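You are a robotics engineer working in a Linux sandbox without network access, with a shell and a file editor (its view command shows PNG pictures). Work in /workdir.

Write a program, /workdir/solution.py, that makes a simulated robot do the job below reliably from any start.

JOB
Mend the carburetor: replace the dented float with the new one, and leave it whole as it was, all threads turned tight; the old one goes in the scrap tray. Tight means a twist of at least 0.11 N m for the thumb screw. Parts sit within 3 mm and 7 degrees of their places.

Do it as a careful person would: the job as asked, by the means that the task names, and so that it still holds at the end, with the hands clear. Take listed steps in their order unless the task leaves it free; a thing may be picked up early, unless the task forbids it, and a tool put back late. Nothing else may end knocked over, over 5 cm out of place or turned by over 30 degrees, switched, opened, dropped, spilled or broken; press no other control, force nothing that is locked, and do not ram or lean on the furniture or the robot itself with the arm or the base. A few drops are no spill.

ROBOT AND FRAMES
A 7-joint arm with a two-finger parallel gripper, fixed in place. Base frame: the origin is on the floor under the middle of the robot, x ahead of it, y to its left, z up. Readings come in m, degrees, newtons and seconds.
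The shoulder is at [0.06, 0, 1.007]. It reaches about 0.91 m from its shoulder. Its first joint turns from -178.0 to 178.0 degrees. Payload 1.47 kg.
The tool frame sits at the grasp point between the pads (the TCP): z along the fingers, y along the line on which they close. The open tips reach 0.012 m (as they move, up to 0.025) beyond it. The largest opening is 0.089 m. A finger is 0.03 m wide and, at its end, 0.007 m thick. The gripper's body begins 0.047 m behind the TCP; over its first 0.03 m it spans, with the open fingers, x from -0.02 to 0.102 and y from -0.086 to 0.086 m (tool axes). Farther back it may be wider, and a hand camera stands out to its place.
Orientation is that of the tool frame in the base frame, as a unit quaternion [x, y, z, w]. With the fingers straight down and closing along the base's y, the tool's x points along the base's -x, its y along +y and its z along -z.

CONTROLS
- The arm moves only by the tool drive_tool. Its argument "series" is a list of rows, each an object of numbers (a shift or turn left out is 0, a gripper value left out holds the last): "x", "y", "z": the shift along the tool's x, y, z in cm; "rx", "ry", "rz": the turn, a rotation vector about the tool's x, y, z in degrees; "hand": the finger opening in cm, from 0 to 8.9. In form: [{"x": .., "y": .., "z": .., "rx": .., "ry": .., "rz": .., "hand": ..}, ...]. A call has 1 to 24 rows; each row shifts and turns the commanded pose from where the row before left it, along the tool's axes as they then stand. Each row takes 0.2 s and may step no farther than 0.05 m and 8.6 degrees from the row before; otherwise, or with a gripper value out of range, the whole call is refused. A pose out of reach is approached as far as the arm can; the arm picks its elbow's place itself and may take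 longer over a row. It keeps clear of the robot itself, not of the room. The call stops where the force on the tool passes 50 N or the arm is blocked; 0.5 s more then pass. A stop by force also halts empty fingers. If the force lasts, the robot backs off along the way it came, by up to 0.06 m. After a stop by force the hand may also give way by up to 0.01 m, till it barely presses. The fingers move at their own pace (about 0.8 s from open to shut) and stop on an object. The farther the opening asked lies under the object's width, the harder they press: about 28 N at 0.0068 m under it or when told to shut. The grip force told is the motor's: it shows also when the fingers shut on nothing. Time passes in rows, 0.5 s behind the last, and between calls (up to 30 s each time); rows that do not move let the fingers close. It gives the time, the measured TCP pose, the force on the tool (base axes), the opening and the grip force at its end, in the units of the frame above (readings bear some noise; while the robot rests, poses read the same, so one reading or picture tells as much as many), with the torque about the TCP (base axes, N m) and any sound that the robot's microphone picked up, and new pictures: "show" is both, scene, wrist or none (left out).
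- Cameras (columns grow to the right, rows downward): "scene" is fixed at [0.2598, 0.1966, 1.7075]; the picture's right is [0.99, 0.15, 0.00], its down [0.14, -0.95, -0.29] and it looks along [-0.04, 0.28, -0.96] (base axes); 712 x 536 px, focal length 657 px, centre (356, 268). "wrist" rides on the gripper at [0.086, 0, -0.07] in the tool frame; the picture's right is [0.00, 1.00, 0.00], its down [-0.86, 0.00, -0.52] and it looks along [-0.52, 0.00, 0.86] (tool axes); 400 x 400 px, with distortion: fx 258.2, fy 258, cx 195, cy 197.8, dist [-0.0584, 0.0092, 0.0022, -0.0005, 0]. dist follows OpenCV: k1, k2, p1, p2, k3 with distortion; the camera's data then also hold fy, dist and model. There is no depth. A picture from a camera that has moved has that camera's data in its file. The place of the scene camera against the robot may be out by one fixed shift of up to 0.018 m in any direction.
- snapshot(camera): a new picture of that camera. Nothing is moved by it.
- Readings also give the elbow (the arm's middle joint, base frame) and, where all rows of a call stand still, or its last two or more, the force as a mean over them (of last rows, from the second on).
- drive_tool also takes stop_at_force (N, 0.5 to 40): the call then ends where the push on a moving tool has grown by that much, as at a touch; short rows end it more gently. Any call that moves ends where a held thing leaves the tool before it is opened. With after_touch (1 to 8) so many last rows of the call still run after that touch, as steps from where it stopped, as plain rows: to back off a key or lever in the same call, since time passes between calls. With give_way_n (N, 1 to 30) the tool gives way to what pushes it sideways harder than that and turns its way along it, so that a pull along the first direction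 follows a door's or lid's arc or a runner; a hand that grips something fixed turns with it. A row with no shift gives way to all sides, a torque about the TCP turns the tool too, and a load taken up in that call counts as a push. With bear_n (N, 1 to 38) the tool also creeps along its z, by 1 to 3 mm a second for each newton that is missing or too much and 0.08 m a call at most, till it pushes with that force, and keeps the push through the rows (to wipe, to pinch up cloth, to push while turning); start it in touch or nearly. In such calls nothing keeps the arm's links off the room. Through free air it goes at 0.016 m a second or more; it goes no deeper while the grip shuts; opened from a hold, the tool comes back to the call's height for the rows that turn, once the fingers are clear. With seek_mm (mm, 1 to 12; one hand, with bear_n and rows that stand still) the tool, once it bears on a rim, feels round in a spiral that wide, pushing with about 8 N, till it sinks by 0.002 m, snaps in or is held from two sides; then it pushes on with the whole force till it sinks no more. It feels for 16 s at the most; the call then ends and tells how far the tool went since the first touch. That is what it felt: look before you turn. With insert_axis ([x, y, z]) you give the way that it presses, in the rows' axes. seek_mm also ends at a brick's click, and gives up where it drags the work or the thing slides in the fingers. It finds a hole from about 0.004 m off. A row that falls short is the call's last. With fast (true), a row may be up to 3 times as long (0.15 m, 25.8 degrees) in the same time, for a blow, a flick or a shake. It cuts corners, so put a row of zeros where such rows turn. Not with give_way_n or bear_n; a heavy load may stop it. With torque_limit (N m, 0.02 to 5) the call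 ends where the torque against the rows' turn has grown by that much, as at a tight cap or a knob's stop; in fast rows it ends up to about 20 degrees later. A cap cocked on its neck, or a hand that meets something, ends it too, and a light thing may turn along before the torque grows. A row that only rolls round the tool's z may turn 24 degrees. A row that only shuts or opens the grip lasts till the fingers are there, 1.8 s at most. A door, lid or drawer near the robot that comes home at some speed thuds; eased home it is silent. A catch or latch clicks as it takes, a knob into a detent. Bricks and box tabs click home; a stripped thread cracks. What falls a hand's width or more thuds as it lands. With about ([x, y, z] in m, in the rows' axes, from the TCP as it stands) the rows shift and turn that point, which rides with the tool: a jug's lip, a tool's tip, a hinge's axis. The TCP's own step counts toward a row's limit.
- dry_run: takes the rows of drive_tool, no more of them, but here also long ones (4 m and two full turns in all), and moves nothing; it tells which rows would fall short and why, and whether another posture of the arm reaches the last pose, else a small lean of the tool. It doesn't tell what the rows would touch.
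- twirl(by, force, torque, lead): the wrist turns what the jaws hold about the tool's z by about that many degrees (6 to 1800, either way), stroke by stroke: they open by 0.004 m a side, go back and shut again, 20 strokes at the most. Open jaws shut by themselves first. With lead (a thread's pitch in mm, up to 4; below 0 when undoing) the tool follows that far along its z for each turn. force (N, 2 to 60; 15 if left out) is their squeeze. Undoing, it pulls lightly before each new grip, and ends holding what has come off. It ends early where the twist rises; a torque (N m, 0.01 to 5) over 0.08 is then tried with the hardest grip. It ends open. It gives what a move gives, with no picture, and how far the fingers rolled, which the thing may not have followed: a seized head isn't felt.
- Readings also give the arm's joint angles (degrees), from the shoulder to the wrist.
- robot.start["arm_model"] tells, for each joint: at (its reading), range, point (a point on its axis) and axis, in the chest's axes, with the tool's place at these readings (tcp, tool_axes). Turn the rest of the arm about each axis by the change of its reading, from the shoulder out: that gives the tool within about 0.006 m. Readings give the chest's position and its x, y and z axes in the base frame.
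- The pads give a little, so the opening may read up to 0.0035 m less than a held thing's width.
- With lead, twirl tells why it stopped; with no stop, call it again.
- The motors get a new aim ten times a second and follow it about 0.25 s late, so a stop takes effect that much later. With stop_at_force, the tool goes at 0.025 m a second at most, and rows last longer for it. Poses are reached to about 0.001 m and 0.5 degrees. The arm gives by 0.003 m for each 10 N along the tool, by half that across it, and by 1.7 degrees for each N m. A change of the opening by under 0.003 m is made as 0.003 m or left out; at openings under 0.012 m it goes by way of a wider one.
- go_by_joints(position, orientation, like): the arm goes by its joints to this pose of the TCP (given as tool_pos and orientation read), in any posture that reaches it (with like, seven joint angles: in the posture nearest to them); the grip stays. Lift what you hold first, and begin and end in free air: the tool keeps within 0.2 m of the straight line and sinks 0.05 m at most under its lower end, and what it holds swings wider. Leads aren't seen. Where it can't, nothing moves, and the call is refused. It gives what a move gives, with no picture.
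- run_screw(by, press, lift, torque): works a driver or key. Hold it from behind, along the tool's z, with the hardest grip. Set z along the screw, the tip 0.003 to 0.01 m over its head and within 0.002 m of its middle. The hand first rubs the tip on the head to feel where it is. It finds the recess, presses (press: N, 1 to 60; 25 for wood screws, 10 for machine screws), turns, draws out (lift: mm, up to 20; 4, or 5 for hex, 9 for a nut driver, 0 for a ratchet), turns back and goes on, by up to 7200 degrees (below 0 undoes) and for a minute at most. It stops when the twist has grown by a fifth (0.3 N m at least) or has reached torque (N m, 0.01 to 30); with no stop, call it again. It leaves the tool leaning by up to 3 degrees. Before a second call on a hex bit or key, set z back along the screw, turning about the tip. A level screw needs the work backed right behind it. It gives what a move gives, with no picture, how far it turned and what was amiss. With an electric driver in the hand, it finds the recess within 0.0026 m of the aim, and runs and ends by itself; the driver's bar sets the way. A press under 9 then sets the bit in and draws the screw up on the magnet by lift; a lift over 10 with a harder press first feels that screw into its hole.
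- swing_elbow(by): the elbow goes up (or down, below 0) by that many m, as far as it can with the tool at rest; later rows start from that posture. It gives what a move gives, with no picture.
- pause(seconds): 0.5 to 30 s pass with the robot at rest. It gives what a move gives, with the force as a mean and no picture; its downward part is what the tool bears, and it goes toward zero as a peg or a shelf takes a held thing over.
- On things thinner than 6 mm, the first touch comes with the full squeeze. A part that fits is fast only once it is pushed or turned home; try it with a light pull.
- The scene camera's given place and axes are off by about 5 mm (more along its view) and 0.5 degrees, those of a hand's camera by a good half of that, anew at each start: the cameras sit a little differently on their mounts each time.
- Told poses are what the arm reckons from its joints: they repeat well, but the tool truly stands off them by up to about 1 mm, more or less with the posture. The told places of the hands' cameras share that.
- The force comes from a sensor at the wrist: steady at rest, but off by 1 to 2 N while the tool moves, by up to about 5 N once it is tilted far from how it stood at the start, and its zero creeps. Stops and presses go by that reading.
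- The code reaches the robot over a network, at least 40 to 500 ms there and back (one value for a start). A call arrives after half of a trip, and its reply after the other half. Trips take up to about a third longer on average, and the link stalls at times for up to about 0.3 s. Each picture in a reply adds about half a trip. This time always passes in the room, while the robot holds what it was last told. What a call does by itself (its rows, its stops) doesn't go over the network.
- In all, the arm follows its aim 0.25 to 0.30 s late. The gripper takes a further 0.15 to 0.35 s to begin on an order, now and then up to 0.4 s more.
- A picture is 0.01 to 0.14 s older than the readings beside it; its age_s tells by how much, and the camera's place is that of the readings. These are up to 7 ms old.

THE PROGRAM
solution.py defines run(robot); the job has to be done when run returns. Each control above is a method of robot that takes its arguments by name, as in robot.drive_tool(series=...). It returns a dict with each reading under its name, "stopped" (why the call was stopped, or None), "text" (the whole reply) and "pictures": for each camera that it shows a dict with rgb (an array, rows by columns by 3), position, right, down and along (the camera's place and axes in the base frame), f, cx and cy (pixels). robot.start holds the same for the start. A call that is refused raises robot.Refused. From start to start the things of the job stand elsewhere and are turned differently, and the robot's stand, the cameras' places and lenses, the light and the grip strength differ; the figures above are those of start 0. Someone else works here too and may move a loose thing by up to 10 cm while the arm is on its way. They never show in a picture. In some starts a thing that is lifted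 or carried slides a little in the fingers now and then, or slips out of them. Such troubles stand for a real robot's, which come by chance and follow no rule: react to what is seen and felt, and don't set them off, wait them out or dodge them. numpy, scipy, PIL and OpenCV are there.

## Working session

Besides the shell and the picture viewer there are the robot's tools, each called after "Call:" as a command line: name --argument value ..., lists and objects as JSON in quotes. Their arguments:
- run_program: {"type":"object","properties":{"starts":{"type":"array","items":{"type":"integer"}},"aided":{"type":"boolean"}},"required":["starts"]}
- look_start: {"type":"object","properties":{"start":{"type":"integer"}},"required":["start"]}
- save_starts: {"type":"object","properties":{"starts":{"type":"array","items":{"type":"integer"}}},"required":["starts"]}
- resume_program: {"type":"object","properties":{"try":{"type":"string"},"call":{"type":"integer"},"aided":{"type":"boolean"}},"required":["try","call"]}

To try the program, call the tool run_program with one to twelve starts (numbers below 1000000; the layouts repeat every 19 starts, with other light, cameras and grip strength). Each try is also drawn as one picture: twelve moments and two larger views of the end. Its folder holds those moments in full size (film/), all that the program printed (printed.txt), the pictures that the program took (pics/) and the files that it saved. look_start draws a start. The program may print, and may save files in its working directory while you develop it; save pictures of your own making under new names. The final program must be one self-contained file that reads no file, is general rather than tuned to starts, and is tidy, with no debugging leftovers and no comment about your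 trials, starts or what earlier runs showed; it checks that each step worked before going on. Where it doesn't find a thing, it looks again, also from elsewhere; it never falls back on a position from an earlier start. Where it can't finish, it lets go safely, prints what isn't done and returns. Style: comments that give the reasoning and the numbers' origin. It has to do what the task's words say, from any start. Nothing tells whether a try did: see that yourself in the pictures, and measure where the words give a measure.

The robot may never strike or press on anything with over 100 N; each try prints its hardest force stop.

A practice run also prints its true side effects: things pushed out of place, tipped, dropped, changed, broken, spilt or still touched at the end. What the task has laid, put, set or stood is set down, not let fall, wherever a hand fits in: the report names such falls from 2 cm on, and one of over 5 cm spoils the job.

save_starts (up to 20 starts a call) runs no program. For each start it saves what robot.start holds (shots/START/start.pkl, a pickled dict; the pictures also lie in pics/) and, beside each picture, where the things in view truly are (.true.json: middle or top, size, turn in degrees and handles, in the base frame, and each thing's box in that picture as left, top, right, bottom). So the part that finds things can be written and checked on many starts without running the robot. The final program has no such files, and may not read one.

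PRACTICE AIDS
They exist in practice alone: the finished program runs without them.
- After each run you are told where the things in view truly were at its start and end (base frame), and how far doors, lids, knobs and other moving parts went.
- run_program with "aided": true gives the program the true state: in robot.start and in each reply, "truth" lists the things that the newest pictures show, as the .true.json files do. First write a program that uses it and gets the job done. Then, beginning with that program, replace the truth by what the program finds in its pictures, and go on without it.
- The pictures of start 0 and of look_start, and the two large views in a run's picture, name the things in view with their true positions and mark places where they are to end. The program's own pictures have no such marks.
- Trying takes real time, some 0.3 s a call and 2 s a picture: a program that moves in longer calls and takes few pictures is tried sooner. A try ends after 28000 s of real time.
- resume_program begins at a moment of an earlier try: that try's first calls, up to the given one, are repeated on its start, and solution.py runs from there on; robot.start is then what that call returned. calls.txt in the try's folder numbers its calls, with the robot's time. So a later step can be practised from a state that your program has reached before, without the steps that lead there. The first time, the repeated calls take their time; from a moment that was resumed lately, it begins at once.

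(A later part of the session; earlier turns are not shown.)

View /workdir/v/m.png

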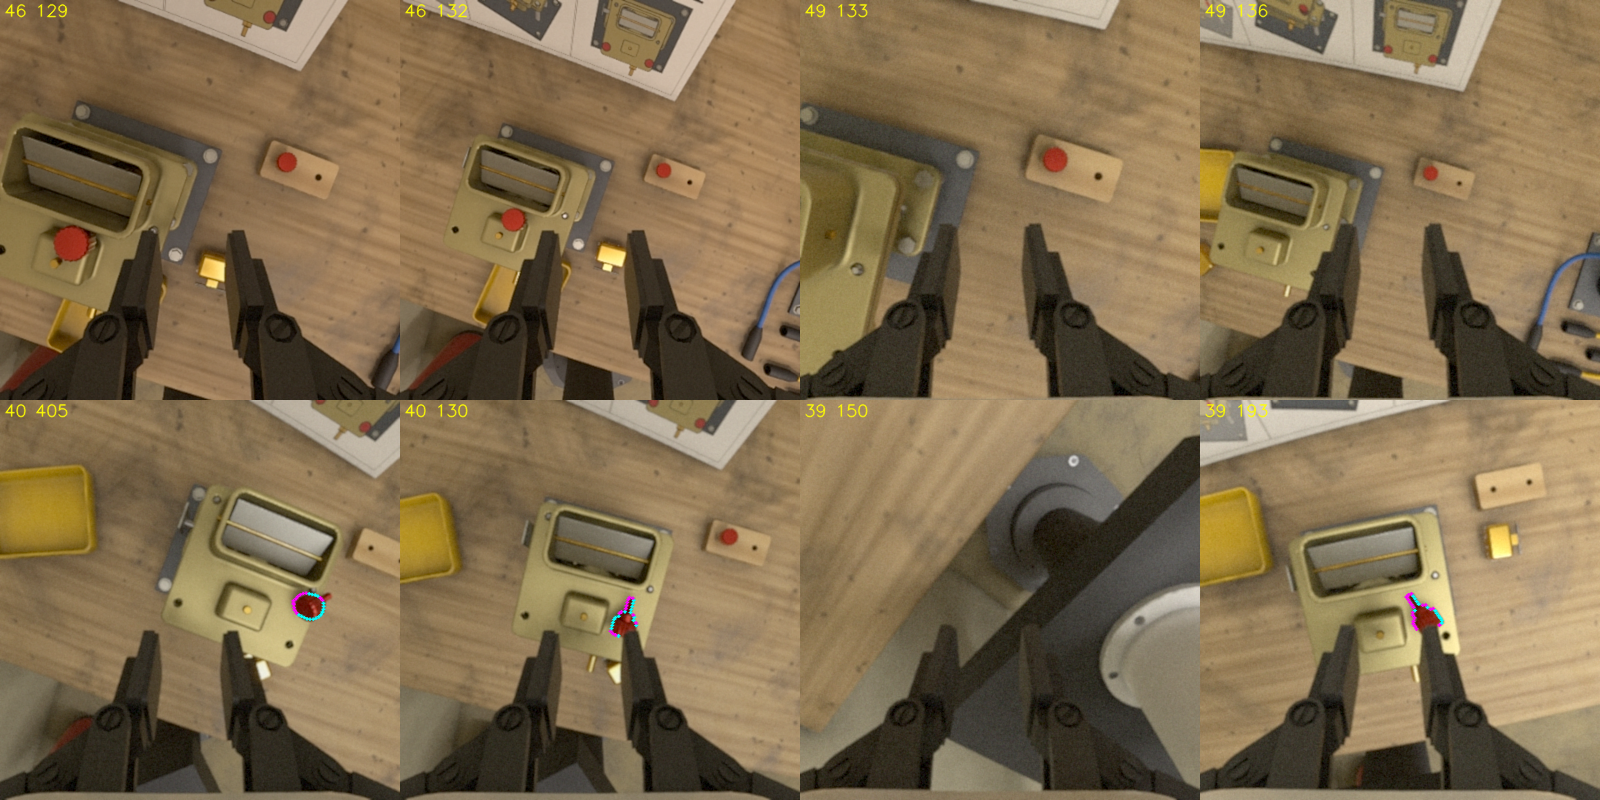

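```bash
cd /workdir && wc -l src/*.py && cat src/00_head.py src/10_geometry.py src/20_parts.py
```

```text
     7 src/00_head.py
   135 src/10_geometry.py
   175 src/20_parts.py
   374 src/30_vision.py
   193 src/40_arm.py
   192 src/50_room.py
   303 src/60_finding.py
   563 src/70_handling.py
    74 src/80_job.py
  2016 total
"""Replaces the dented float of a carburetor with a new one.

The hand camera is calibrated on the carburetor itself, and every part is placed by fitting its shape to the edges in
pictures. One routine, Handler.bring, moves each part: it finds it, picks a grip for which the hand has room at both
ends, sets it down by touch, and looks whether it is in place. After any mishap (a part moved, slid or dropped) it
starts over from wherever the part then is.
"""
import itertools
from collections import namedtuple
from contextlib import suppress
from dataclasses import dataclass
from functools import cached_property, lru_cache

import cv2
import numpy as np
from scipy.fft import fft2, ifft2
from scipy.ndimage import gaussian_filter
from scipy.optimize import least_squares
from scipy.spatial import ConvexHull
from scipy.spatial.transform import Rotation

MM = 0.001
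UP = np.array([0.0, 0.0, 1.0])


class Trouble(Exception):
    """A step did not work; the caller looks again and tries anew."""


class Cramped(Trouble):
    """In its present grip the part cannot be put where it should go."""


class Stuck(Trouble):
    """The part does not go down into its place."""


class OutOfReach(Trouble):
    """The arm cannot take the hand where it should go."""


class Lost(Trouble):
    """A thing was not found anywhere."""


# --------------------------------------------------------------------------
# Poses (4 x 4 matrices, metres and degrees)
# --------------------------------------------------------------------------

def pose(x=0.0, y=0.0, z=0.0, yaw=0.0, pitch=0.0, roll=0.0):
    return frame(Rotation.from_euler("ZYX", [yaw, pitch, roll], degrees=True).as_matrix(), [x, y, z])


def frame(axes, origin):
    T = np.eye(4)
    T[:3, :3], T[:3, 3] = axes, origin
    return T


def inverse(T):
    return frame(T[:3, :3].T, -T[:3, :3].T @ T[:3, 3])


def place(T, points):
    return np.asarray(points, float) @ T[:3, :3].T + T[:3, 3]


def shifted(T, by):
    return frame(T[:3, :3], T[:3, 3] + by)


def at_height(T, z):
    return shifted(T, (z - T[2, 3]) * UP)


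def at_height_all(points, z):
    return points * (1, 1, 0) + z * UP


def turn_matrix(rotation_vector):
    return Rotation.from_rotvec(rotation_vector).as_matrix()


def turn_vector(axes):
    return Rotation.from_matrix(axes).as_rotvec()


def unit(vector):
    return vector / np.linalg.norm(vector)


def rounded(matrix):
    """A key under which nearly equal matrices meet."""
    return tuple(np.round(100 * matrix).astype(int).flat)


def wrap(angle):
    return (angle + 180.0) % 360.0 - 180.0


def bearing(v):
    return np.degrees(np.arctan2(v[1], v[0]))


def turn_about(axis, start, end):
    """The angle from one direction to another, both square to the axis."""
    return np.degrees(np.arctan2(np.cross(start, end) @ axis, start @ end))


def corner(a, b, opposite):
    """A triangle's angle between the sides a and b."""
    return np.degrees(np.arccos((a * a + b * b - opposite * opposite) / (2 * a * b)))


def lean(T):
    """Angle between a part's z and the vertical."""
    return np.degrees(np.arccos(np.clip(T[2, 2], -1.0, 1.0)))


def apart(A, B):
    """Distance and angle between two poses."""
    return np.linalg.norm(A[:3, 3] - B[:3, 3]), np.degrees(np.linalg.norm(turn_vector(A[:3, :3].T @ B[:3, :3])))


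def between(A, B, share):
    return frame(A[:3, :3] @ turn_matrix(share * turn_vector(A[:3, :3].T @ B[:3, :3])),
                 A[:3, 3] + share * (B[:3, 3] - A[:3, 3]))


def turned_up(direction):
    """The smallest turn that makes a direction point up."""
    axis = np.cross(direction, UP)
    angle = np.arctan2(np.linalg.norm(axis), np.dot(direction, UP))
    axis = axis / np.linalg.norm(axis) if np.linalg.norm(axis) > 1e-9 else np.array([1.0, 0.0, 0.0])
    return frame(turn_matrix(axis * angle), np.zeros(3))


def hand_down(position, side, tilt=0.0):
    """Fingers down, the camera towards the bearing `side`. A tilt of 31 degrees makes it look straight down."""
    return pose(*position, yaw=side, roll=180.0) @ pose(pitch=tilt)


# --------------------------------------------------------------------------
# Shapes. Sizes are in mm, measured on the parts in rectified pictures and by touch.
# --------------------------------------------------------------------------

def outline(half_x, half_y, radius, z, x=0.0, y=0.0, steps=6):
    """Corners of a rounded rectangle (or a circle), anticlockwise."""
    corners = []
    for k, (sx, sy) in enumerate([(1, 1), (-1, 1), (-1, -1), (1, -1)]):
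        a = np.radians(90 * k + np.linspace(1, 89, steps))
        corners.append(np.c_[x + sx * (half_x - radius) + radius * np.cos(a),
                             y + sy * (half_y - radius) + radius * np.sin(a), np.full(steps, z)])
    return np.vstack(corners) * MM


def circle(radius, z, x=0.0, y=0.0):
    return outline(radius, radius, radius, z, x, y)


def prism(half_x, half_y, radius, z0, z1, x=0.0, y=0.0, bevel=0.0):
    """An upright prism with rounded corners; `bevel` rounds its upper and lower edges."""
    rings = []
    for a in np.radians([0, 30, 60, 90] if bevel else [0]):
        inset, drop = bevel * (1 - np.cos(a)), bevel * (1 - np.sin(a))
        rings += [outline(half_x - inset, half_y - inset, radius - inset, z, x, y) for z in (z0 + drop, z1 - drop)]
    return np.vstack(rings)


def cylinder(radius, z0, z1, x=0.0, y=0.0):
    return prism(radius, radius, radius, z0, z1, x, y)


def box(x0, x1, y0, y1, z0, z1):
    return np.array(list(itertools.product((x0, x1), (y0, y1), (z0, z1)))) * MM


class Solid:
    """A convex body. `cue` names the colour measure that is high inside its silhouette; without one it only hides."""

    def __init__(self, points, cue=None):
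        self.points, self.cue = points, cue
        self.faces = np.unique(ConvexHull(points).equations.round(6), axis=0)

    def hides(self, eye, points, slack):
        """Which sight lines from the eye to the points run through the body, grown by `slack`."""
        normals, offsets = self.faces[:, :3], self.faces[:, 3] - slack
        start, rate = normals @ eye + offsets, (points - eye) @ normals.T
        share = -start / np.where(np.abs(rate) < 1e-9, 1e-9, rate)
        enter = np.where(rate < 0, share, 0.0).max(axis=1)
        leave = np.where(rate >= 0, share, 1.0).min(axis=1)
        return enter < np.minimum(leave, 1.0)

    def distance(self, points):
        """Distance to the farthest face plane: negative inside, never more than the true distance outside."""
        return (points @ self.faces[:, :3].T + self.faces[:, 3]).max(axis=1)


@dataclass(eq=False)
class Shape:
    name: str
    solids: list
    rims: list = ()         # level closed curves, each with the cue that is high inside it
    cue: str = None         # the colour by which it is searched for
    ups: list = (UP,)       # its own directions that can point up when it lies still, the handiest first
    pinches: list = ()      # places between two parallel faces: middle (mm), closing line, width (mm), dislike
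    turns: int = 1          # it looks the same this many times in a turn about its z
    drab: bool = False      # its colour is too near the bench's or the floor's to search by

    @cached_property
    def points(self):
        return np.vstack([solid.points for solid in self.solids])

    @cached_property
    def inner(self):
        """Points well inside its two main bodies, where its colour is sampled."""
        return np.vstack([share * solid.points + (1 - share) * solid.points.mean(axis=0)
                          for solid in self.solids[:2] for share in (0.4, 0.8)])

    def bottom(self, T):
        return place(T, self.points)[:, 2].min()

    def stood(self, T, level):
        """The pose T, raised or lowered until the shape touches that level."""
        return shifted(T, (level - self.bottom(T)) * UP)

    def settled(self, T):
        """How it would lie when let go in the pose T: the index in `ups`, the pose, and how far it has to tip."""
        tips = [(lean(S @ inverse(turned_up(up))), k, S) for k, up in enumerate(self.ups) for S in self.alike(T)]
        tip, k, S = min(tips, key=lambda option: option[0])
        return k, frame(turned_up(S[:3, :3] @ self.ups[k])[:3, :3] @ S[:3, :3], T[:3, 3]), tip

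    def alike(self, T):
        return [T @ pose(yaw=360.0 * k / self.turns) for k in range(self.turns)]


X, Y, Z = np.eye(3)

# The carburetor's frame: origin in the middle of the body's top face, x along the two screws, y towards the barrels.
BENCH_Z = -115 * MM
SCREW_HOLES = [(50, -40), (-50, -40)]
DOWELS = [(50, 10), (-50, 48)]
BOWL_RIM = np.array([(40, 0, 0), (-40, 0, 0), (-40, -16, 0), (-47.5, -16, 0), (-47.5, -32, 0), (-40, -32, 0),
                     (-40, -51.7, 0), (40, -51.7, 0), (40, -32, 0), (47.5, -32, 0), (47.5, -16, 0), (40, -16, 0)]) * MM

BODY = Shape("carburetor body",
             [Solid(prism(59.2, 59.2, 9, -12, -0.2), "any")] + [Solid(cylinder(3, 0, 6, *d)) for d in DOWELS],
             [(BOWL_RIM, "dark")] + [(circle(18, 0, x, 31), "dark") for x in (-20, 20)]
             + [(circle(2.8, 0, *h), "dark") for h in SCREW_HOLES], cue="olive")

# The air horn is the bowl's lid: a plate with a throat, by which it is carried, and a dome with a vent.
HORN = Shape("air horn",
             [Solid(prism(60, 60, 8, 0, 6.3, bevel=2), "any"), Solid(prism(42, 24, 9.6, 6, 36.7, 0, 31), "any"),
              Solid(prism(19, 14, 5, 6, 21, 0, -24)), Solid(cylinder(3, 21, 27, 0, -24))],
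             [(outline(38, 20, 7, 36.7, 0, 31), "any")] + [(circle(3.5, 6, *h), "dark") for h in SCREW_HOLES + DOWELS],
             cue="olive", pinches=[((0, 31, 24.5), Y, 48, 0)], drab=True)

# A screw's origin is the middle of its knurled head, so that it is the same in a grip whichever way it points.
SCREW = Shape("thumb screw",
              [Solid(cylinder(9.8, -6, 6), "red"), Solid(cylinder(6.5, -12, -6), "red"),
               Solid(cylinder(2.4, -26, -12), "red")],
              cue="red", ups=(X, -Z), turns=24,
              pinches=[((0, 0, 0), Y, 20, 0), ((0, 0, -3), Y, 20, 15), ((0, 0, -10), Z, 32.5, 40)])
# Heights of the head's middle: tight and standing on its thread's start (over the body), parked (over the bench).
SCREW_TIGHT_Z, SCREW_START_Z, SCREW_PARKED_Z = 18 * MM, 24.5 * MM, 30 * MM
SCREW_PITCH = 1 * MM
# Half as much again as the 0.11 N m that the job asks for, as a margin for the torque sensor's noise.
TIGHT = 0.17

# The baffle is a bar with a knob; its origin is the middle of the knob.
BAFFLE = Shape("baffle",
               [Solid(box(-46.4, 46.4, -7, 7, -12, -8), "any"), Solid(box(-10.9, 10.9, -7, 7, -8, 8), "any")],
               [(outline(46.4, 7, 0.2, -8), "pale"), (outline(10.9, 7, 0.2, 8), "pale")],
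               cue="pale", ups=(Z, Y, -Z), turns=2,
               pinches=[((0, 0, 2), X, 22, 0), ((0, 0, -2), Y, 14, 0), ((0, 0, -2), Z, 20, 20),
                        ((34, 0, -10), Z, 4, 60)])
BAFFLE_HOME = pose(0, -24 * MM, 6.6 * MM)


def float_shape(name, cue, edges):
    """A float's origin is the middle of its body; its hinge pin lies towards +y, above the middle."""
    return Shape(name, [Solid(prism(20.8, 13.8, 5, -10.3, 10.3, bevel=3.6), edges),
                        Solid(box(-7, 7, 14, 24.3, 2, 3.4), edges),
                        Solid(cylinder(1.3, -18.3, 18.3, 2.7, 25.6)[:, ::-1], "pale")],
                 cue=cue, ups=(Z, Y, -Z, X, -X),
                 pinches=[((0, 3, 0), X, 42, 0), ((0, 0, 0), Z, 20.5, 0), ((0, 6.5, 0), Y, 40.7, 60)])


NEW_FLOAT = float_shape("new float", "brass", "brass")
OLD_FLOAT = float_shape("dented float", "brown", "any")
FLOAT_HOME = pose(0, -33.6 * MM, -19.2 * MM)

# The block for the screws and the tray have their origins on the bench.
BLOCK_HOLES = [(22, 0), (-22, 0)]
BLOCK = Shape("screw block", [Solid(prism(40, 20, 4, 0, 17.8))],
              [(outline(40, 20, 4, 18), "light")] + [(circle(3.2, 18, *h), "dark") for h in BLOCK_HOLES],
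              cue="pine", turns=2, drab=True)
TRAY_FLOOR = 4 * MM
TRAY = Shape("scrap tray", [Solid(prism(64.5, 49.5, 9, 0, 26.5), "any")], cue="yellow", turns=2)


def fingertip_reach(opening):
    """How far the tips stand beyond the TCP: the fingers swing on an arc (touched on a bench)."""
    return np.interp(opening, np.array([0, 15, 28, 40, 55, 70, 89]) * MM,
                     np.array([24.3, 25.2, 25.0, 24.2, 22.2, 18.6, 12.3]) * MM)


def hand_boxes(opening):
    """The hand in the tool frame, from pictures and by touch: its fingers, their links, and what lies behind them."""
    tip, gap = fingertip_reach(opening) / MM, opening / MM / 2
    finger = [box(-15, 15, gap, gap + 7, tip - 8, tip), box(-15, 15, gap, gap + 14, tip - 36, tip - 8)]
    links = [box(-17, 17, gap, gap + 30, tip - 50, tip - 36), box(-19, 19, gap, gap + 42, -95, tip - 50)]
    # Palm, knuckles, camera, a lug opposite the camera, and the round wrist.
    body = [box(-22, 22, -55, 55, -140, -47), box(-8, 8, -57 - 0.66 * gap, 57 + 0.66 * gap, -95, tip - 62),
            box(42, 104, -24, 24, -125, -47), box(-54, -22, -26, 26, -140, -83)]
    body += [box(-x, x, -y, y, -260, -80) for x, y in ((43, 15), (36, 27), (27, 36), (15, 43))]
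    return [b * (1, s, 1) for b in finger for s in (1, -1)], [b * (1, s, 1) for b in links for s in (1, -1)], body
```

```bash
cd /workdir && cat src/30_vision.py src/40_arm.py
```

```text
# --------------------------------------------------------------------------
# Pictures
# --------------------------------------------------------------------------

def tint(r, g, b):
    """How far a colour's hue lies from the bench's; its grain stays under 0.1."""
    return np.hypot(2 * np.log((r + 0.1) / (g + 0.1)), np.log((g + 0.1) / (b + 0.1)))


def brownness(r, g, b):
    """Dark and a little redder than the bench, but neither as red as a screw nor as yellow as the bowl's shadows."""
    red, yellow = np.log((r + 0.03) / (g + 0.03)), np.log((g + 0.03) / (b + 0.03))
    return np.prod(np.clip([1.6 * (1 - g), 0.6 + 8 * red, 3 - 8 * red, 2.2 - 3.2 * yellow], 0, 1), axis=0)


# Colour measures on channels divided by the bench's colour, which cancels lamp and colour cast. Each is scaled
# so that it steps by about 1 from the bench to the material that it stands for.
CUES = {
    "red": lambda r, g, b: 2.3 * (r - g) / (r + g + 0.3),
    "yellow": lambda r, g, b: 2.5 * (g - b) / (g + b + 0.3),
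    # Polished brass is yellow, but white where it mirrors the lamp.
    "brass": lambda r, g, b: np.clip(2.6 * np.maximum(g - b, -0.1) / (g + b + 0.3) + 2 * np.maximum(g - 1.7, 0), 0, 1),
    "brown": brownness,
    "pale": lambda r, g, b: np.clip(6.0 * (b - r) / (b + r + 0.5), -0.2, 1.2),
    "olive": lambda r, g, b: 18.0 * (g - r) / (r + g + 0.3),
    "dark": lambda r, g, b: -2.0 * np.sqrt(g),
    "light": lambda r, g, b: 3.0 * g,
    # The block is of a lighter wood than the bench; the lightness of other colours must not count.
    "pine": lambda r, g, b: 3.0 * np.minimum(g, 1 + 1 / (1 + (7 * tint(r, g, b)) ** 4) * (g - 1)),
}


def camera_pose(picture):
    u, _, vt = np.linalg.svd(np.column_stack([picture["right"], picture["down"], picture["along"]]))
    return frame(u @ vt, picture["position"])


def bench_colour(pictures):
    """The bench is the commonest warm colour: brighter than the shadows, with red > green > blue."""
    rgb = np.vstack([cv2.blur(p["rgb"], (5, 5))[::4, ::4].reshape(-1, 3) for p in pictures]).astype(float) + 1
    chroma = np.log(rgb[:, :2] / rgb[:, 1:])
    warm = (chroma[:, 0] > 0.12) & (chroma[:, 0] < 0.5) & (chroma[:, 1] > 0.2) & (chroma[:, 1] < 0.8)
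    warm &= rgb[:, 1] > 30
    return np.median(rgb[warm] if warm.sum() > 100 else rgb, axis=0)


class View:
    """A picture with its camera's pose and, for the hand's camera, the tool's pose and the fingers that hide things."""

    def __init__(self, picture, wood, camera, tool=None, opening=0.0):
        self.rgb, self.wood, self.camera, self.tool, self.opening = picture["rgb"], wood, camera, tool, opening
        self.focal = np.array([picture["f"], picture.get("fy", picture["f"])])
        self.centre = np.array([picture["cx"], picture["cy"]])
        self.distortion = np.array(picture.get("dist", np.zeros(5)), float)
        self.eye = camera[:3, 3]
        self.cues = {}

    @cached_property
    def channels(self):
        return cv2.GaussianBlur(self.rgb.astype(np.float32), (0, 0), 0.7) / self.wood.astype(np.float32)

    @cached_property
    def fingers(self):
        if self.tool is None:
            return []
        fingers, links, _ = hand_boxes(self.opening)
        return [Solid(place(self.tool, corners)) for corners in fingers + links]

    def cue(self, name):
        if name not in self.cues:
            r, g, b = cv2.split(self.channels)
            self.cues[name] = (np.dstack([2.5 * np.sqrt(g), 0.7 * CUES["olive"](r, g, b), CUES["yellow"](r, g, b)])
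                               if name == "any" else CUES[name](r, g, b))
        return self.cues[name]

    def project(self, points):
        local = (points - self.eye) @ self.camera[:3, :3]
        depth = np.maximum(local[..., 2], 0.005)
        x, y = np.clip(local[..., 0] / depth, -1.5, 1.5), np.clip(local[..., 1] / depth, -1.5, 1.5)
        k1, k2, p1, p2, k3 = self.distortion
        r2 = x * x + y * y
        gain = 1 + r2 * (k1 + r2 * (k2 + r2 * k3))
        return np.stack([x * gain + 2 * p1 * x * y + p2 * (r2 + 2 * x * x),
                         y * gain + p1 * (r2 + 2 * y * y) + 2 * p2 * x * y], -1) * self.focal + self.centre

    def local_rays(self, pixels):
        matrix = np.array([[self.focal[0], 0, self.centre[0]], [0, self.focal[1], self.centre[1]], [0, 0, 1]])
        flat = cv2.undistortPoints(np.asarray(pixels, float).reshape(-1, 1, 2), matrix, self.distortion)
        return np.c_[flat.reshape(-1, 2), np.ones(len(flat))]

    def on_level(self, pixels, z):
        rays = self.local_rays(pixels) @ self.camera[:3, :3].T
        return self.eye + rays * ((z - self.eye[2]) / np.minimum(rays[:, 2], -1e-3))[:, None]

    def shows(self, points, blockers=()):
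        """Which points lie in the picture, clear of its border, of the fingers and of other things."""
        height, width = self.rgb.shape[:2]
        uv = self.project(points)
        # The palm covers the lowest twentieth of the hand camera's picture.
        low = height - 4 if self.tool is None else 0.93 * height
        good = (uv[:, 0] > 3) & (uv[:, 0] < width - 4) & (uv[:, 1] > 3) & (uv[:, 1] < low)
        for solid in itertools.chain(self.fingers, blockers):
            good &= ~solid.hides(self.eye, points, 1.0 * MM)
        return good

    def read(self, image, uv):
        uv = uv.astype(np.float32)
        return cv2.remap(image, uv[..., 0], uv[..., 1], cv2.INTER_LINEAR, borderMode=cv2.BORDER_REPLICATE)

    def blobs(self, cue, level=0.5):
        """Middle pixel and pixel count of each patch of a cue."""
        mask = cv2.morphologyEx((cv2.GaussianBlur(self.cue(cue), (0, 0), 1.0) > level).astype(np.uint8),
                                cv2.MORPH_OPEN, np.ones((3, 3)))
        _, _, stats, middles = cv2.connectedComponentsWithStats(mask)
        return list(zip(middles[1:], stats[1:, cv2.CC_STAT_AREA]))

    def colours(self, shape, T, blockers=()):
        """How much of a shape's colour shows at the visible ones of some points well inside it."""
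        inner = place(T, shape.inner)
        amounts = self.read(self.cue(shape.cue), self.project(inner)[None])[0]
        return np.clip(amounts, 0, 1)[self.shows(inner, blockers)]

    def pixel_size(self, point):
        return max((point - self.eye) @ self.camera[:3, 2], 0.01) / self.focal[0]


# --------------------------------------------------------------------------
# Fitting a shape to the edges in pictures
# --------------------------------------------------------------------------

# `support` is the share of the shape's visible edges that the pictures confirm, `seen` the share that is visible,
# `colour` how much of the shape's colour shows inside them.
Fit = namedtuple("Fit", "pose support seen colour")
NO_FIT = Fit(None, 0.0, 0.0, 0.0)

# How far a fit may move a pose: along three axes (m), then about them (rad).
LYING = np.array([0.02, 0.02, 1e-5, 1e-4, 1e-4, 0.5])
LEVEL = np.array([0.02, 0.02, 0.01, 1e-4, 1e-4, 0.5])
LOOSE = np.array([0.02, 0.02, 0.01, 0.3, 0.3, 0.5])
# Between flat pads a part slides down (z) and turns about the closing line (y). One picture can hardly tell a
# level shift (x) from a slide, so that is held to what was measured before the fingers closed.
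PINCHED = np.array([0.0003, 0.0005, 0.005, 0.003, 0.1, 0.003])


def along_curve(points, pixels):
    """Points every 3 pixels along a closed curve, with the unit normals on its right side in the picture."""
    step = np.roll(pixels, -1, axis=0) - pixels
    length = np.linalg.norm(step, axis=1) + 1e-9
    end = np.cumsum(length)
    count = int(np.clip(end[-1] / 3, 12, 160))
    at = (np.arange(count) + 0.5) * end[-1] / count
    k = np.searchsorted(end, at)
    share = 1 - (end[k] - at) / length[k]
    samples = points[k] + share[:, None] * (np.roll(points, -1, axis=0)[k] - points[k])
    area = np.sum(pixels[:, 0] * step[:, 1] - pixels[:, 1] * step[:, 0])
    return samples, np.sign(area) * np.c_[step[k, 1], -step[k, 0]] / length[k, None]


def visible_edges(shape, T, view, blockers):
    """For each cue, the visible edge points and their outward normals; also the count before the fingers hid any."""
    curves, eye = [], place(inverse(T), view.eye)
    for solid in shape.solids:
        if solid.cue:
            points = place(T, solid.points)
            pixels = view.project(points)
            hull = cv2.convexHull(pixels.astype(np.float32), returnPoints=False).ravel()
            if len(hull) > 2:
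                curves.append((*along_curve(points[hull], pixels[hull]), solid.cue, solid))
    for rim, cue in shape.rims:
        if eye[2] > rim[0, 2]:
            curves.append((*along_curve(place(T, rim), view.project(place(T, rim))), cue, None))
    edges, total = [], 0
    for points, normals, cue, owner in curves:
        local, keep = place(inverse(T), points), np.ones(len(points), bool)
        for solid in shape.solids:
            if owner is None:
                keep &= ~solid.hides(eye, local, -0.5 * MM)
            elif solid is not owner:
                # Against a body of the same colour a silhouette shows no edge, so the sight line is prolonged.
                behind = solid.cue == cue or solid.cue is None
                keep &= ~solid.hides(eye, eye + 2 * (local - eye) if behind else local, 0.3 * MM)
        total += keep.sum()
        keep &= view.shows(points, blockers)
        if keep.any():
            edges.append((points[keep], normals[keep], cue))
    return edges, total


def find_edges(view, cue, pixels, normals, reach):
    """Offset along each normal to the best edge nearby, and whether it is strong enough to count."""
    steps = np.arange(-reach - 1, reach + 1.01, 0.5)
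    profile = view.read(view.cue(cue), pixels[:, None] + steps[None, :, None] * normals[:, None])
    fall = profile[:, :-4] - profile[:, 4:]
    fall = np.linalg.norm(fall, axis=2) if cue == "any" else fall
    steps = steps[2:-2]
    peak = (fall[:, 1:-1] >= fall[:, :-2]) & (fall[:, 1:-1] >= fall[:, 2:])
    # Past a clear step more contrast says little, so nearness decides among strong edges.
    merit = peak * np.sqrt(np.clip(fall[:, 1:-1], 0, 1)) * np.exp(-0.5 * (steps[1:-1] / reach) ** 2)
    k, rows = merit.argmax(axis=1) + 1, np.arange(len(pixels))
    before, top, after = fall[rows, k - 1], fall[rows, k], fall[rows, k + 1]
    fine = 0.25 * (after - before) / np.maximum(2 * top - before - after, 1e-6)
    return steps[k] + np.clip(fine, -0.25, 0.25), (top > 0.15) & peak[rows, k - 1]


def colour_seen(shape, T, views, blockers=()):
    amounts = np.concatenate([view.colours(shape, T, blockers) for view in views])
    return amounts.sum() / max(len(amounts), 1)


def fit(shape, T, views, freedom=LYING, axes=np.eye(3), reaches=(8, 6, 4, 3, 2.5), blockers=()):
    """Moves the pose T until the shape's edges lie on the pictures' edges, seeking ever fewer pixels away."""
    moved = np.zeros(6)
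    for reach in (*reaches, None):
        rows, offsets, strong, total = [], [], [], 0
        for view in views:
            edges, count = visible_edges(shape, T, view, blockers)
            total += count
            for points, normals, cue in edges:
                pixels = view.project(points)
                offset, good = find_edges(view, cue, pixels, normals, reach or 2.5)
                slope = np.stack([((view.project(points + 1e-5 * a) - pixels) * normals).sum(axis=1) / 1e-5
                                  for a in np.eye(3)], axis=1)
                rows.append(np.c_[slope @ axes, np.cross(points - T[:3, 3], slope) @ axes])
                offsets.append(offset)
                strong.append(good)
        if not rows:
            return Fit(T, 0.0, 0.0, 0.0)
        rows, offsets, strong = np.vstack(rows), np.concatenate(offsets), np.concatenate(strong)
        if reach is None:
            met = strong & (np.abs(offsets) < 1.2)
            return Fit(T, met.mean(), len(met) / total, colour_seen(shape, T, views, blockers))
        # Robust least squares, in units of the freedom, which also pulls gently back to the first guess.
        rows, step = rows * freedom, np.zeros(6)
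        for scale in reach * np.array([1.0, 0.5, 0.3, 0.2]):
            weight = strong / (1 + ((offsets - rows @ step) / scale) ** 2)
            step = np.linalg.solve((rows.T * weight) @ rows + 2 * np.eye(6), rows.T @ (weight * offsets) - 2 * moved)
        moved += step
        step *= freedom
        T = frame(turn_matrix(axes @ step[3:]) @ T[:3, :3], T[:3, 3] + axes @ step[:3])


# --------------------------------------------------------------------------
# Searching a picture for a shape
# --------------------------------------------------------------------------

class Chart:
    """A picture redrawn as maps of level planes, as fine as the picture in its middle or as a shape's size needs."""

    CELLS = 400

    def __init__(self, view, height, size, blockers):
        self.view, middle = view, view.on_level([view.centre], height)[0]
        self.cell = max(view.pixel_size(middle), size / 80)
        steps = (np.arange(self.CELLS) - (self.CELLS - 1) / 2) * self.cell
        self.ground = middle + np.dstack([*np.meshgrid(steps, steps), np.zeros((self.CELLS,) * 2)])
        shown = view.shows(self.ground[2::4, 2::4].reshape(-1, 3), blockers).reshape(self.CELLS // 4, -1)
        self.shown = np.kron(shown, np.ones((4, 4))).astype(np.float32)

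    def colour_matches(self, cue, outlines, yaws):
        """For each yaw and place, how much more of a colour is inside the outlines than around them."""
        chart = np.clip(self.view.read(self.view.cue(cue), self.view.project(self.ground)), 0, 1) * self.shown
        half = int(np.hypot(*np.vstack(outlines)[:, :2].T).max() / self.cell) + 6
        offsets = np.dstack([*np.meshgrid(*[np.arange(-half, half + 1)] * 2), np.zeros((2 * half + 1,) * 2)])
        for yaw in yaws:
            stamp = np.zeros(offsets.shape[:2], np.float32)
            for curve in outlines:
                corners = place(pose(yaw=yaw), curve)[:, :2] / self.cell + half
                cv2.fillConvexPoly(stamp, np.round(corners).astype(np.int32), 1.0)
            around, across = cv2.dilate(stamp, np.ones((9, 9))) - stamp, place(pose(yaw=-yaw), offsets)
            # Inside against each side of the surroundings alone, so that the corner of a larger thing does not match.
            sides = [around * (sign * across[..., axis] > 0) for axis in (0, 1) for sign in (1, -1)]
            mean = [cv2.filter2D(chart, -1, (k / k.sum()).astype(np.float32)) for k in [stamp] + sides]
            yield mean[0] - 0.5 * (np.max(mean[1:], axis=0) + np.mean(mean[1:], axis=0))

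    def edge_matches(self, outlines, yaws):
        """For each yaw and place, the share of the outlines along which the picture has an edge."""
        fields = []
        for curve in outlines:
            chart = self.view.read(self.view.cue("any"), self.view.project(at_height_all(self.ground, curve[0, 2])))
            slope = (cv2.Sobel(chart, -1, 1, 0) + 1j * cv2.Sobel(chart, -1, 0, 1)) / 8
< truncated lines 281-301 >
...(axis=1) < 0.1 * MM
        outlines.append(at_height_all(hull, points[widest, 2].max()))
    height, size = outlines[0][0, 2], np.ptp(shape.points, axis=0).max()
    if view.eye[2] < height + 0.03:
        return []
    chart = Chart(view, height, size, blockers)
    turns = shape.turns if abs(up[2]) > 0.9 else 1
    # From one yaw to the next the outline's ends move by three cells.
    yaws = np.arange(0, 360 / turns, min(np.degrees(6 * chart.cell / size), 15))
    matches = np.array(list(chart.edge_matches(outlines, yaws)))
    if not shape.drab:
        matches = 0.5 * (matches + np.array(list(chart.colour_matches(shape.cue, outlines, yaws))))
    best, found = matches.max(axis=0), []
    for _ in range(count):
        row, column = np.unravel_index(best.argmax(), best.shape)
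        if best[row, column] < 0.2:
            break
        cv2.circle(best, (int(column), int(row)), int(size / 2 / chart.cell) + 6, 0.0, -1)
        # The outline hardly tells how a small thing is turned, so other turns are offered too.
        yaw = yaws[matches[:, row, column].argmax()]
        found += [pose(*chart.ground[row, column, :2], yaw=yaw + more) @ rest
                  for more in range(0, 360 // turns, 45 if size < 0.05 else 180 if turns == 2 else 90)]
    return found


# --------------------------------------------------------------------------
# Calibrating the hand camera
# --------------------------------------------------------------------------

def calibrate(views):
    """The correction to the hand camera's told pose that makes matching spots in the views meet in space."""
    sift = cv2.SIFT_create(contrastThreshold=0.01)
    spots = []
    for view in views:
        grey = cv2.cvtColor(view.rgb, cv2.COLOR_RGB2GRAY)
        # The fingers travel with the camera; they fill the picture's lower corners.
        mask = np.full(grey.shape, 255, np.uint8)
        height, width = grey.shape
        mask[int(0.55 * height):, :int(0.3 * width)] = mask[int(0.55 * height):, int(0.7 * width):] = 0
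        keys, words = sift.detectAndCompute(grey, mask)
        if len(keys) > 10:
            # SIFT doubles the picture first and so tells places a quarter pixel too far right and down.
            spots.append((view, view.local_rays(np.array([k.pt for k in keys]) - 0.25), words))
    pairs = [(a.camera, b.camera, rays_a[best.queryIdx], rays_b[best.trainIdx])
             for (a, rays_a, words_a), (b, rays_b, words_b) in itertools.combinations(spots, 2)
             if np.linalg.norm(a.eye - b.eye) > 0.02
             for best, second in cv2.BFMatcher().knnMatch(words_a, words_b, k=2)
             if best.distance < 0.75 * second.distance]
    if len(pairs) < 100:
        raise Trouble("the pictures are too plain to calibrate the hand camera")

    def meet(correction, cameras_a, cameras_b, rays_a, rays_b):
        """Miss between the two sight lines in pixels, the shorter and longer one's length, their angle's cosine."""
        lines = []
        for cameras, rays in ((cameras_a, rays_a), (cameras_b, rays_b)):
            way = np.einsum("nij,nj->ni", cameras[:, :3, :3], rays @ turn_matrix(correction[3:]).T)
            lines += [cameras[:, :3, 3] + cameras[:, :3, :3] @ correction[:3],
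                      way / np.linalg.norm(way, axis=1)[:, None]]
        p, a, q, b = lines
        cos, on_a, on_b = (a * b).sum(axis=1), ((q - p) * a).sum(axis=1), ((q - p) * b).sum(axis=1)
        sin2 = np.maximum(1 - cos ** 2, 1e-9)
        s, t = (on_a - cos * on_b) / sin2, (cos * on_a - on_b) / sin2
        miss = ((q - p) * np.cross(a, b)).sum(axis=1) / np.sqrt(sin2) / np.hypot(s, t) * views[0].focal[0]
        return miss, np.minimum(s, t), np.maximum(s, t), cos

    columns = [np.array(c) for c in zip(*pairs)]
    correction = np.zeros(6)
    miss, near, far, cos = meet(correction, *columns)
    # A camera that is off by under 1 cm misses by under 15 pixels; near-parallel lines tell nothing.
    columns = [c[(np.abs(miss) < 15) & (near > 0.05) & (far < 0.6) & (cos < 0.995)] for c in columns]
    for scale in (2.0, 0.7, 0.4):
        correction = least_squares(lambda c: meet(c, *columns)[0], correction, loss="cauchy", f_scale=scale,
                                   x_scale=0.001).x
    return frame(turn_matrix(correction[3:]), correction[:3])
# --------------------------------------------------------------------------
# The arm
# --------------------------------------------------------------------------

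# The hand camera in the tool frame, from the robot's data sheet.
CAMERA_AT, CAMERA_LOOKS = np.array([0.086, 0.0, -0.07]), np.array([-0.517, 0.0, 0.856])
WIDE_OPEN, REACH = 0.088, 0.91
# The last joint ends 175 degrees to either side of "camera away from the robot"; this leaves it a reserve.
MAX_TWIST = 162.0
# From the arm model: the links' lengths, by how many degrees they are cranked, and the wrist's place behind the TCP.
UPPER_ARM, FOREARM, CRANKS = 0.298, 0.351, (10.2, 12.7)
WRIST_BACK, WRIST_ASIDE = 0.247, 0.076


def camera_side(tool):
    """The bearing towards which the camera stands; taken from the closing line, so that a tilt does not change it."""
    return bearing(tool[:3, 1]) + 90.0


def looking_at(point, side, tilt, distance):
    """The tool pose that has a point in the middle of the hand camera's picture."""
    tool = hand_down(point, side, tilt)
    return shifted(tool, -tool[:3, :3] @ (CAMERA_AT + distance * CAMERA_LOOKS))


class Arm:
    """Moves the tool to poses in the base frame, and takes pictures."""

    def __init__(self, robot):
        self.robot, start = robot, robot.start
        self.shoulder = start["chest position"] + np.array(start["arm_model"]["point"][0]) @ start["chest axes"]
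        self.wood, self.correction = {}, np.eye(4)
        self.held_width = None
        self.note(start)

    def note(self, reply, aim=None):
        """Takes in a reply. `aim` is the commanded pose, from which the next rows count."""
        self.reply, self.opening, self.force = reply, reply["grip_width"], np.array(reply["contact_force"])
        self.tool = frame(Rotation.from_quat(reply["orientation"]).as_matrix(), reply["tool_pos"])
        # Each move ends about 0.5 mm off its aim, at random. Counting from the measured pose would add that error
        # to the next move's, so the measurement only nudges the reckoned aim.
        self.aim = self.tool if aim is None or reply["stopped"] else between(aim, self.tool, 0.25)
        # The pads give by up to 3.5 mm; an opening far below that means that they hold nothing.
        if self.held_width and ("left the tool" in (reply["stopped"] or "") or self.opening < self.held_width - 6 * MM):
            self.held_width = None
            raise Trouble("it slipped out of the fingers")

    def azimuth(self, point):
        return bearing(point - self.shoulder)

    def twist(self, tool):
        """How far the camera is turned from the side facing away from the robot: about minus the last joint's angle."""
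        twist = wrap(camera_side(tool) - self.azimuth(tool[:3, 3]))
        if abs(wrap(camera_side(tool) - camera_side(self.aim))) > 3:
            return twist
        # With the elbow swung aside, the hand as it stands may be wound up past 180 degrees.
        wound = -self.reply["joint angles"][6]
        return wound + wrap(twist - wound)

    def wrist_radius(self, tool):
        """How far the wrist would be from the robot's middle."""
        return np.hypot(*(place(tool, (0, 0, -WRIST_BACK)) - self.shoulder)[:2])

    def posture(self, tool):
        """The joint angles of the plain posture at a pose (elbow up, the arm in one plane); None if it has none."""
        along, hub = tool[:3, 2], place(tool, (0, 0, -WRIST_BACK)) - self.shoulder
        forearm = hub * (1, 1, 0)
        # The wrist stands off the tool's axis towards the elbow, whose place depends on it in turn.
        for _ in range(4):
            wrist = hub - WRIST_ASIDE * unit(forearm - (forearm @ along) * along)
            outward, span = unit(wrist * (1, 1, 0)), np.linalg.norm(wrist)
            if not 0.15 < span < UPPER_ARM + FOREARM - 0.005:
                return None
            slope = np.degrees(np.arccos(wrist[2] / span))
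            upper = slope - corner(UPPER_ARM, span, FOREARM) - CRANKS[0]
            lower = slope + corner(FOREARM, span, UPPER_ARM) + CRANKS[1]
            forearm = np.sin(np.radians(lower)) * outward + np.cos(np.radians(lower)) * UP
        hinge = unit(np.cross(forearm, along))
        return np.array([bearing(outward), upper, 0.0, lower - upper, turn_about(forearm, np.cross(UP, outward), hinge),
                         turn_about(hinge, forearm, along), turn_about(along, hinge, -tool[:3, 1])])

    def strain(self, tool):
        """How bad a pose is for the wrist; infinite near a joint's end. Almost straight, it spins as the hand moves."""
        joints = self.posture(tool)
        if joints is None or abs(joints[4]) > 150 or not 8 < joints[5] < 165 or abs(joints[6]) > 170:
            return np.inf
        return 4 * max(25 - joints[5], 0) + max(abs(joints[4]) - 90, 0)

    def wound_up(self):
        """Whether the elbow or the wrist has drifted far from the plain posture, as they do over many moves."""
        plain = self.posture(self.tool)
        return plain is not None and np.abs(self.reply["joint angles"] - plain)[[2, 4]].max() > 50

    def path(self, start, goal, step=0.04, turn=8.0):
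        """Poses along a straight line, at most `turn` degrees apart, turning the way that spares the last joint."""
        swing = (self.twist(goal) - self.twist(start)
                 + wrap(self.azimuth(goal[:3, 3]) - self.azimuth(start[:3, 3])))
        unswung = frame(pose(yaw=-swing)[:3, :3] @ goal[:3, :3], goal[:3, 3])
        length, angle = apart(start, unswung)
        count = int(max(length / step, (abs(swing) + angle) / turn)) + 1
        poses = [(between(start, unswung, k / count), swing * k / count) for k in range(1, count + 1)]
        return [frame(pose(yaw=yaw)[:3, :3] @ T[:3, :3], T[:3, 3]) for T, yaw in poses]

    def rows(self, poses):
        steps = [inverse(a) @ b for a, b in zip([self.aim] + poses, poses)]
        return [dict(zip(("x", "y", "z", "rx", "ry", "rz"),
                         np.r_[100 * step[:3, 3], np.degrees(turn_vector(step[:3, :3]))].tolist())) for step in steps]

    def reaches(self, poses):
        """Whether the arm could go from pose to pose without meeting itself or the end of a joint."""
        if max(np.linalg.norm(T[:3, 3] - self.shoulder) for T in poses) > REACH:
            return False
        way = [T for ends in zip([self.aim] + poses, poses) for T in self.path(*ends, step=0.5, turn=75)]
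        return "would fall short" not in self.robot.dry_run(series=self.rows(way))

    def follow(self, poses, opening=None, **options):
        """Drives through the poses, a row for each. Returns whether a touch (stop_at_force) ended the move."""
        for first in range(0, len(poses), 24):
            part = poses[first:first + 24]
            rows = self.rows(part)
            if opening is not None:
                rows[0]["hand"] = float(100 * opening)
            self.note(self.robot.drive_tool(series=rows, **options), part[-1])
            if "as much as was asked" in (self.reply["stopped"] or ""):
                return True
            # A row that falls short ends the call without a word, so the arrival is checked.
            length, angle = apart(self.tool, part[-1])
            if self.reply["stopped"] or length > 6 * MM or angle > 3:
                self.aim = self.tool
                raise Trouble("the arm met something") if self.reply["stopped"] else OutOfReach("the arm fell short")
        return False

    def move(self, goal, step=0.04, opening=None):
        self.follow(self.path(self.aim, goal, step), opening)

    def feel(self, goal, force=4.0, creep=0.0):
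        """Moves at 20 mm/s, the last `creep` metres at 6 mm/s, and stops at a touch; returns whether there was one.

        A stop comes 0.25 s late and the arm gives 0.3 mm per newton, so these speeds add about 17 and 5 N."""
        length = apart(self.aim, goal)[0]
        slow_from = between(self.aim, goal, 1 - min(creep / (length + 1e-9), 1.0))
        poses = self.path(self.aim, slow_from, 4 * MM) if length > creep else []
        poses += self.path(slow_from, goal, 1.2 * MM) if creep else []
        return self.follow(poses, stop_at_force=force)

    def seek(self, radius):
        """Feels round on a rim, pushing lightly, until the held part sinks in."""
        down = (-UP @ self.tool[:3, :3]).tolist()
        self.note(self.robot.drive_tool(series=[{"x": 0.0}] * 2, bear_n=8, seek_mm=radius / MM, insert_axis=down))
        # A search that is given up leaves the arm's aim out on its spiral; an absolute order puts that right.
        self.go_by_joints(self.tool, self.reply["joint angles"])

    def open(self, opening):
        self.held_width = None
        if abs(opening - self.opening) > 2 * MM:
            self.note(self.robot.drive_tool(series=[{"hand": float(100 * opening)}]), self.aim)

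    def shut(self):
        self.note(self.robot.drive_tool(series=[{"hand": 0.0}]), self.aim)

    def twirl(self, turns, pitch, **options):
        """Turns what the fingers hold along its thread. Returns the turns made and why it stopped early, if it did."""
        self.held_width = None
        self.note(self.robot.twirl(by=360.0 * turns, lead=float(np.sign(turns) * pitch / MM), force=30, **options))
        return self.reply["fingers rolled"] / 360.0, self.reply["stopped"] or ""

    def go_by_joints(self, goal, joints):
        turn = Rotation.from_matrix(goal[:3, :3]).as_quat().tolist()
        with suppress(self.robot.Refused):
            self.note(self.robot.go_by_joints(position=goal[:3, 3].tolist(), orientation=turn,
                                              like=[float(angle) for angle in joints]))

    def unfold(self, goal):
        """Goes by the joints to a pose in the plain posture; in a straight line if that is refused."""
        plain = self.posture(goal)
        if plain is not None:
            self.go_by_joints(goal, plain)
        self.move(goal)

    def picture(self, camera="wrist"):
        """Taken after a row of rest: it is older than the pose told with it, so the arm must have stopped swaying."""
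        self.note(self.robot.drive_tool(series=[{"x": 0.0}], show=camera), self.aim)
        return self.reply["pictures"][camera]

    def view_of(self, picture, camera="wrist", tool=None):
        wood = self.wood[camera] if camera in self.wood else bench_colour([picture])
        if camera == "scene":
            return View(picture, wood, camera_pose(picture))
        return View(picture, wood, camera_pose(picture) @ self.correction, self.tool if tool is None else tool,
                    self.opening)

    def look(self, camera="wrist"):
        return self.view_of(self.picture(camera), camera)
```

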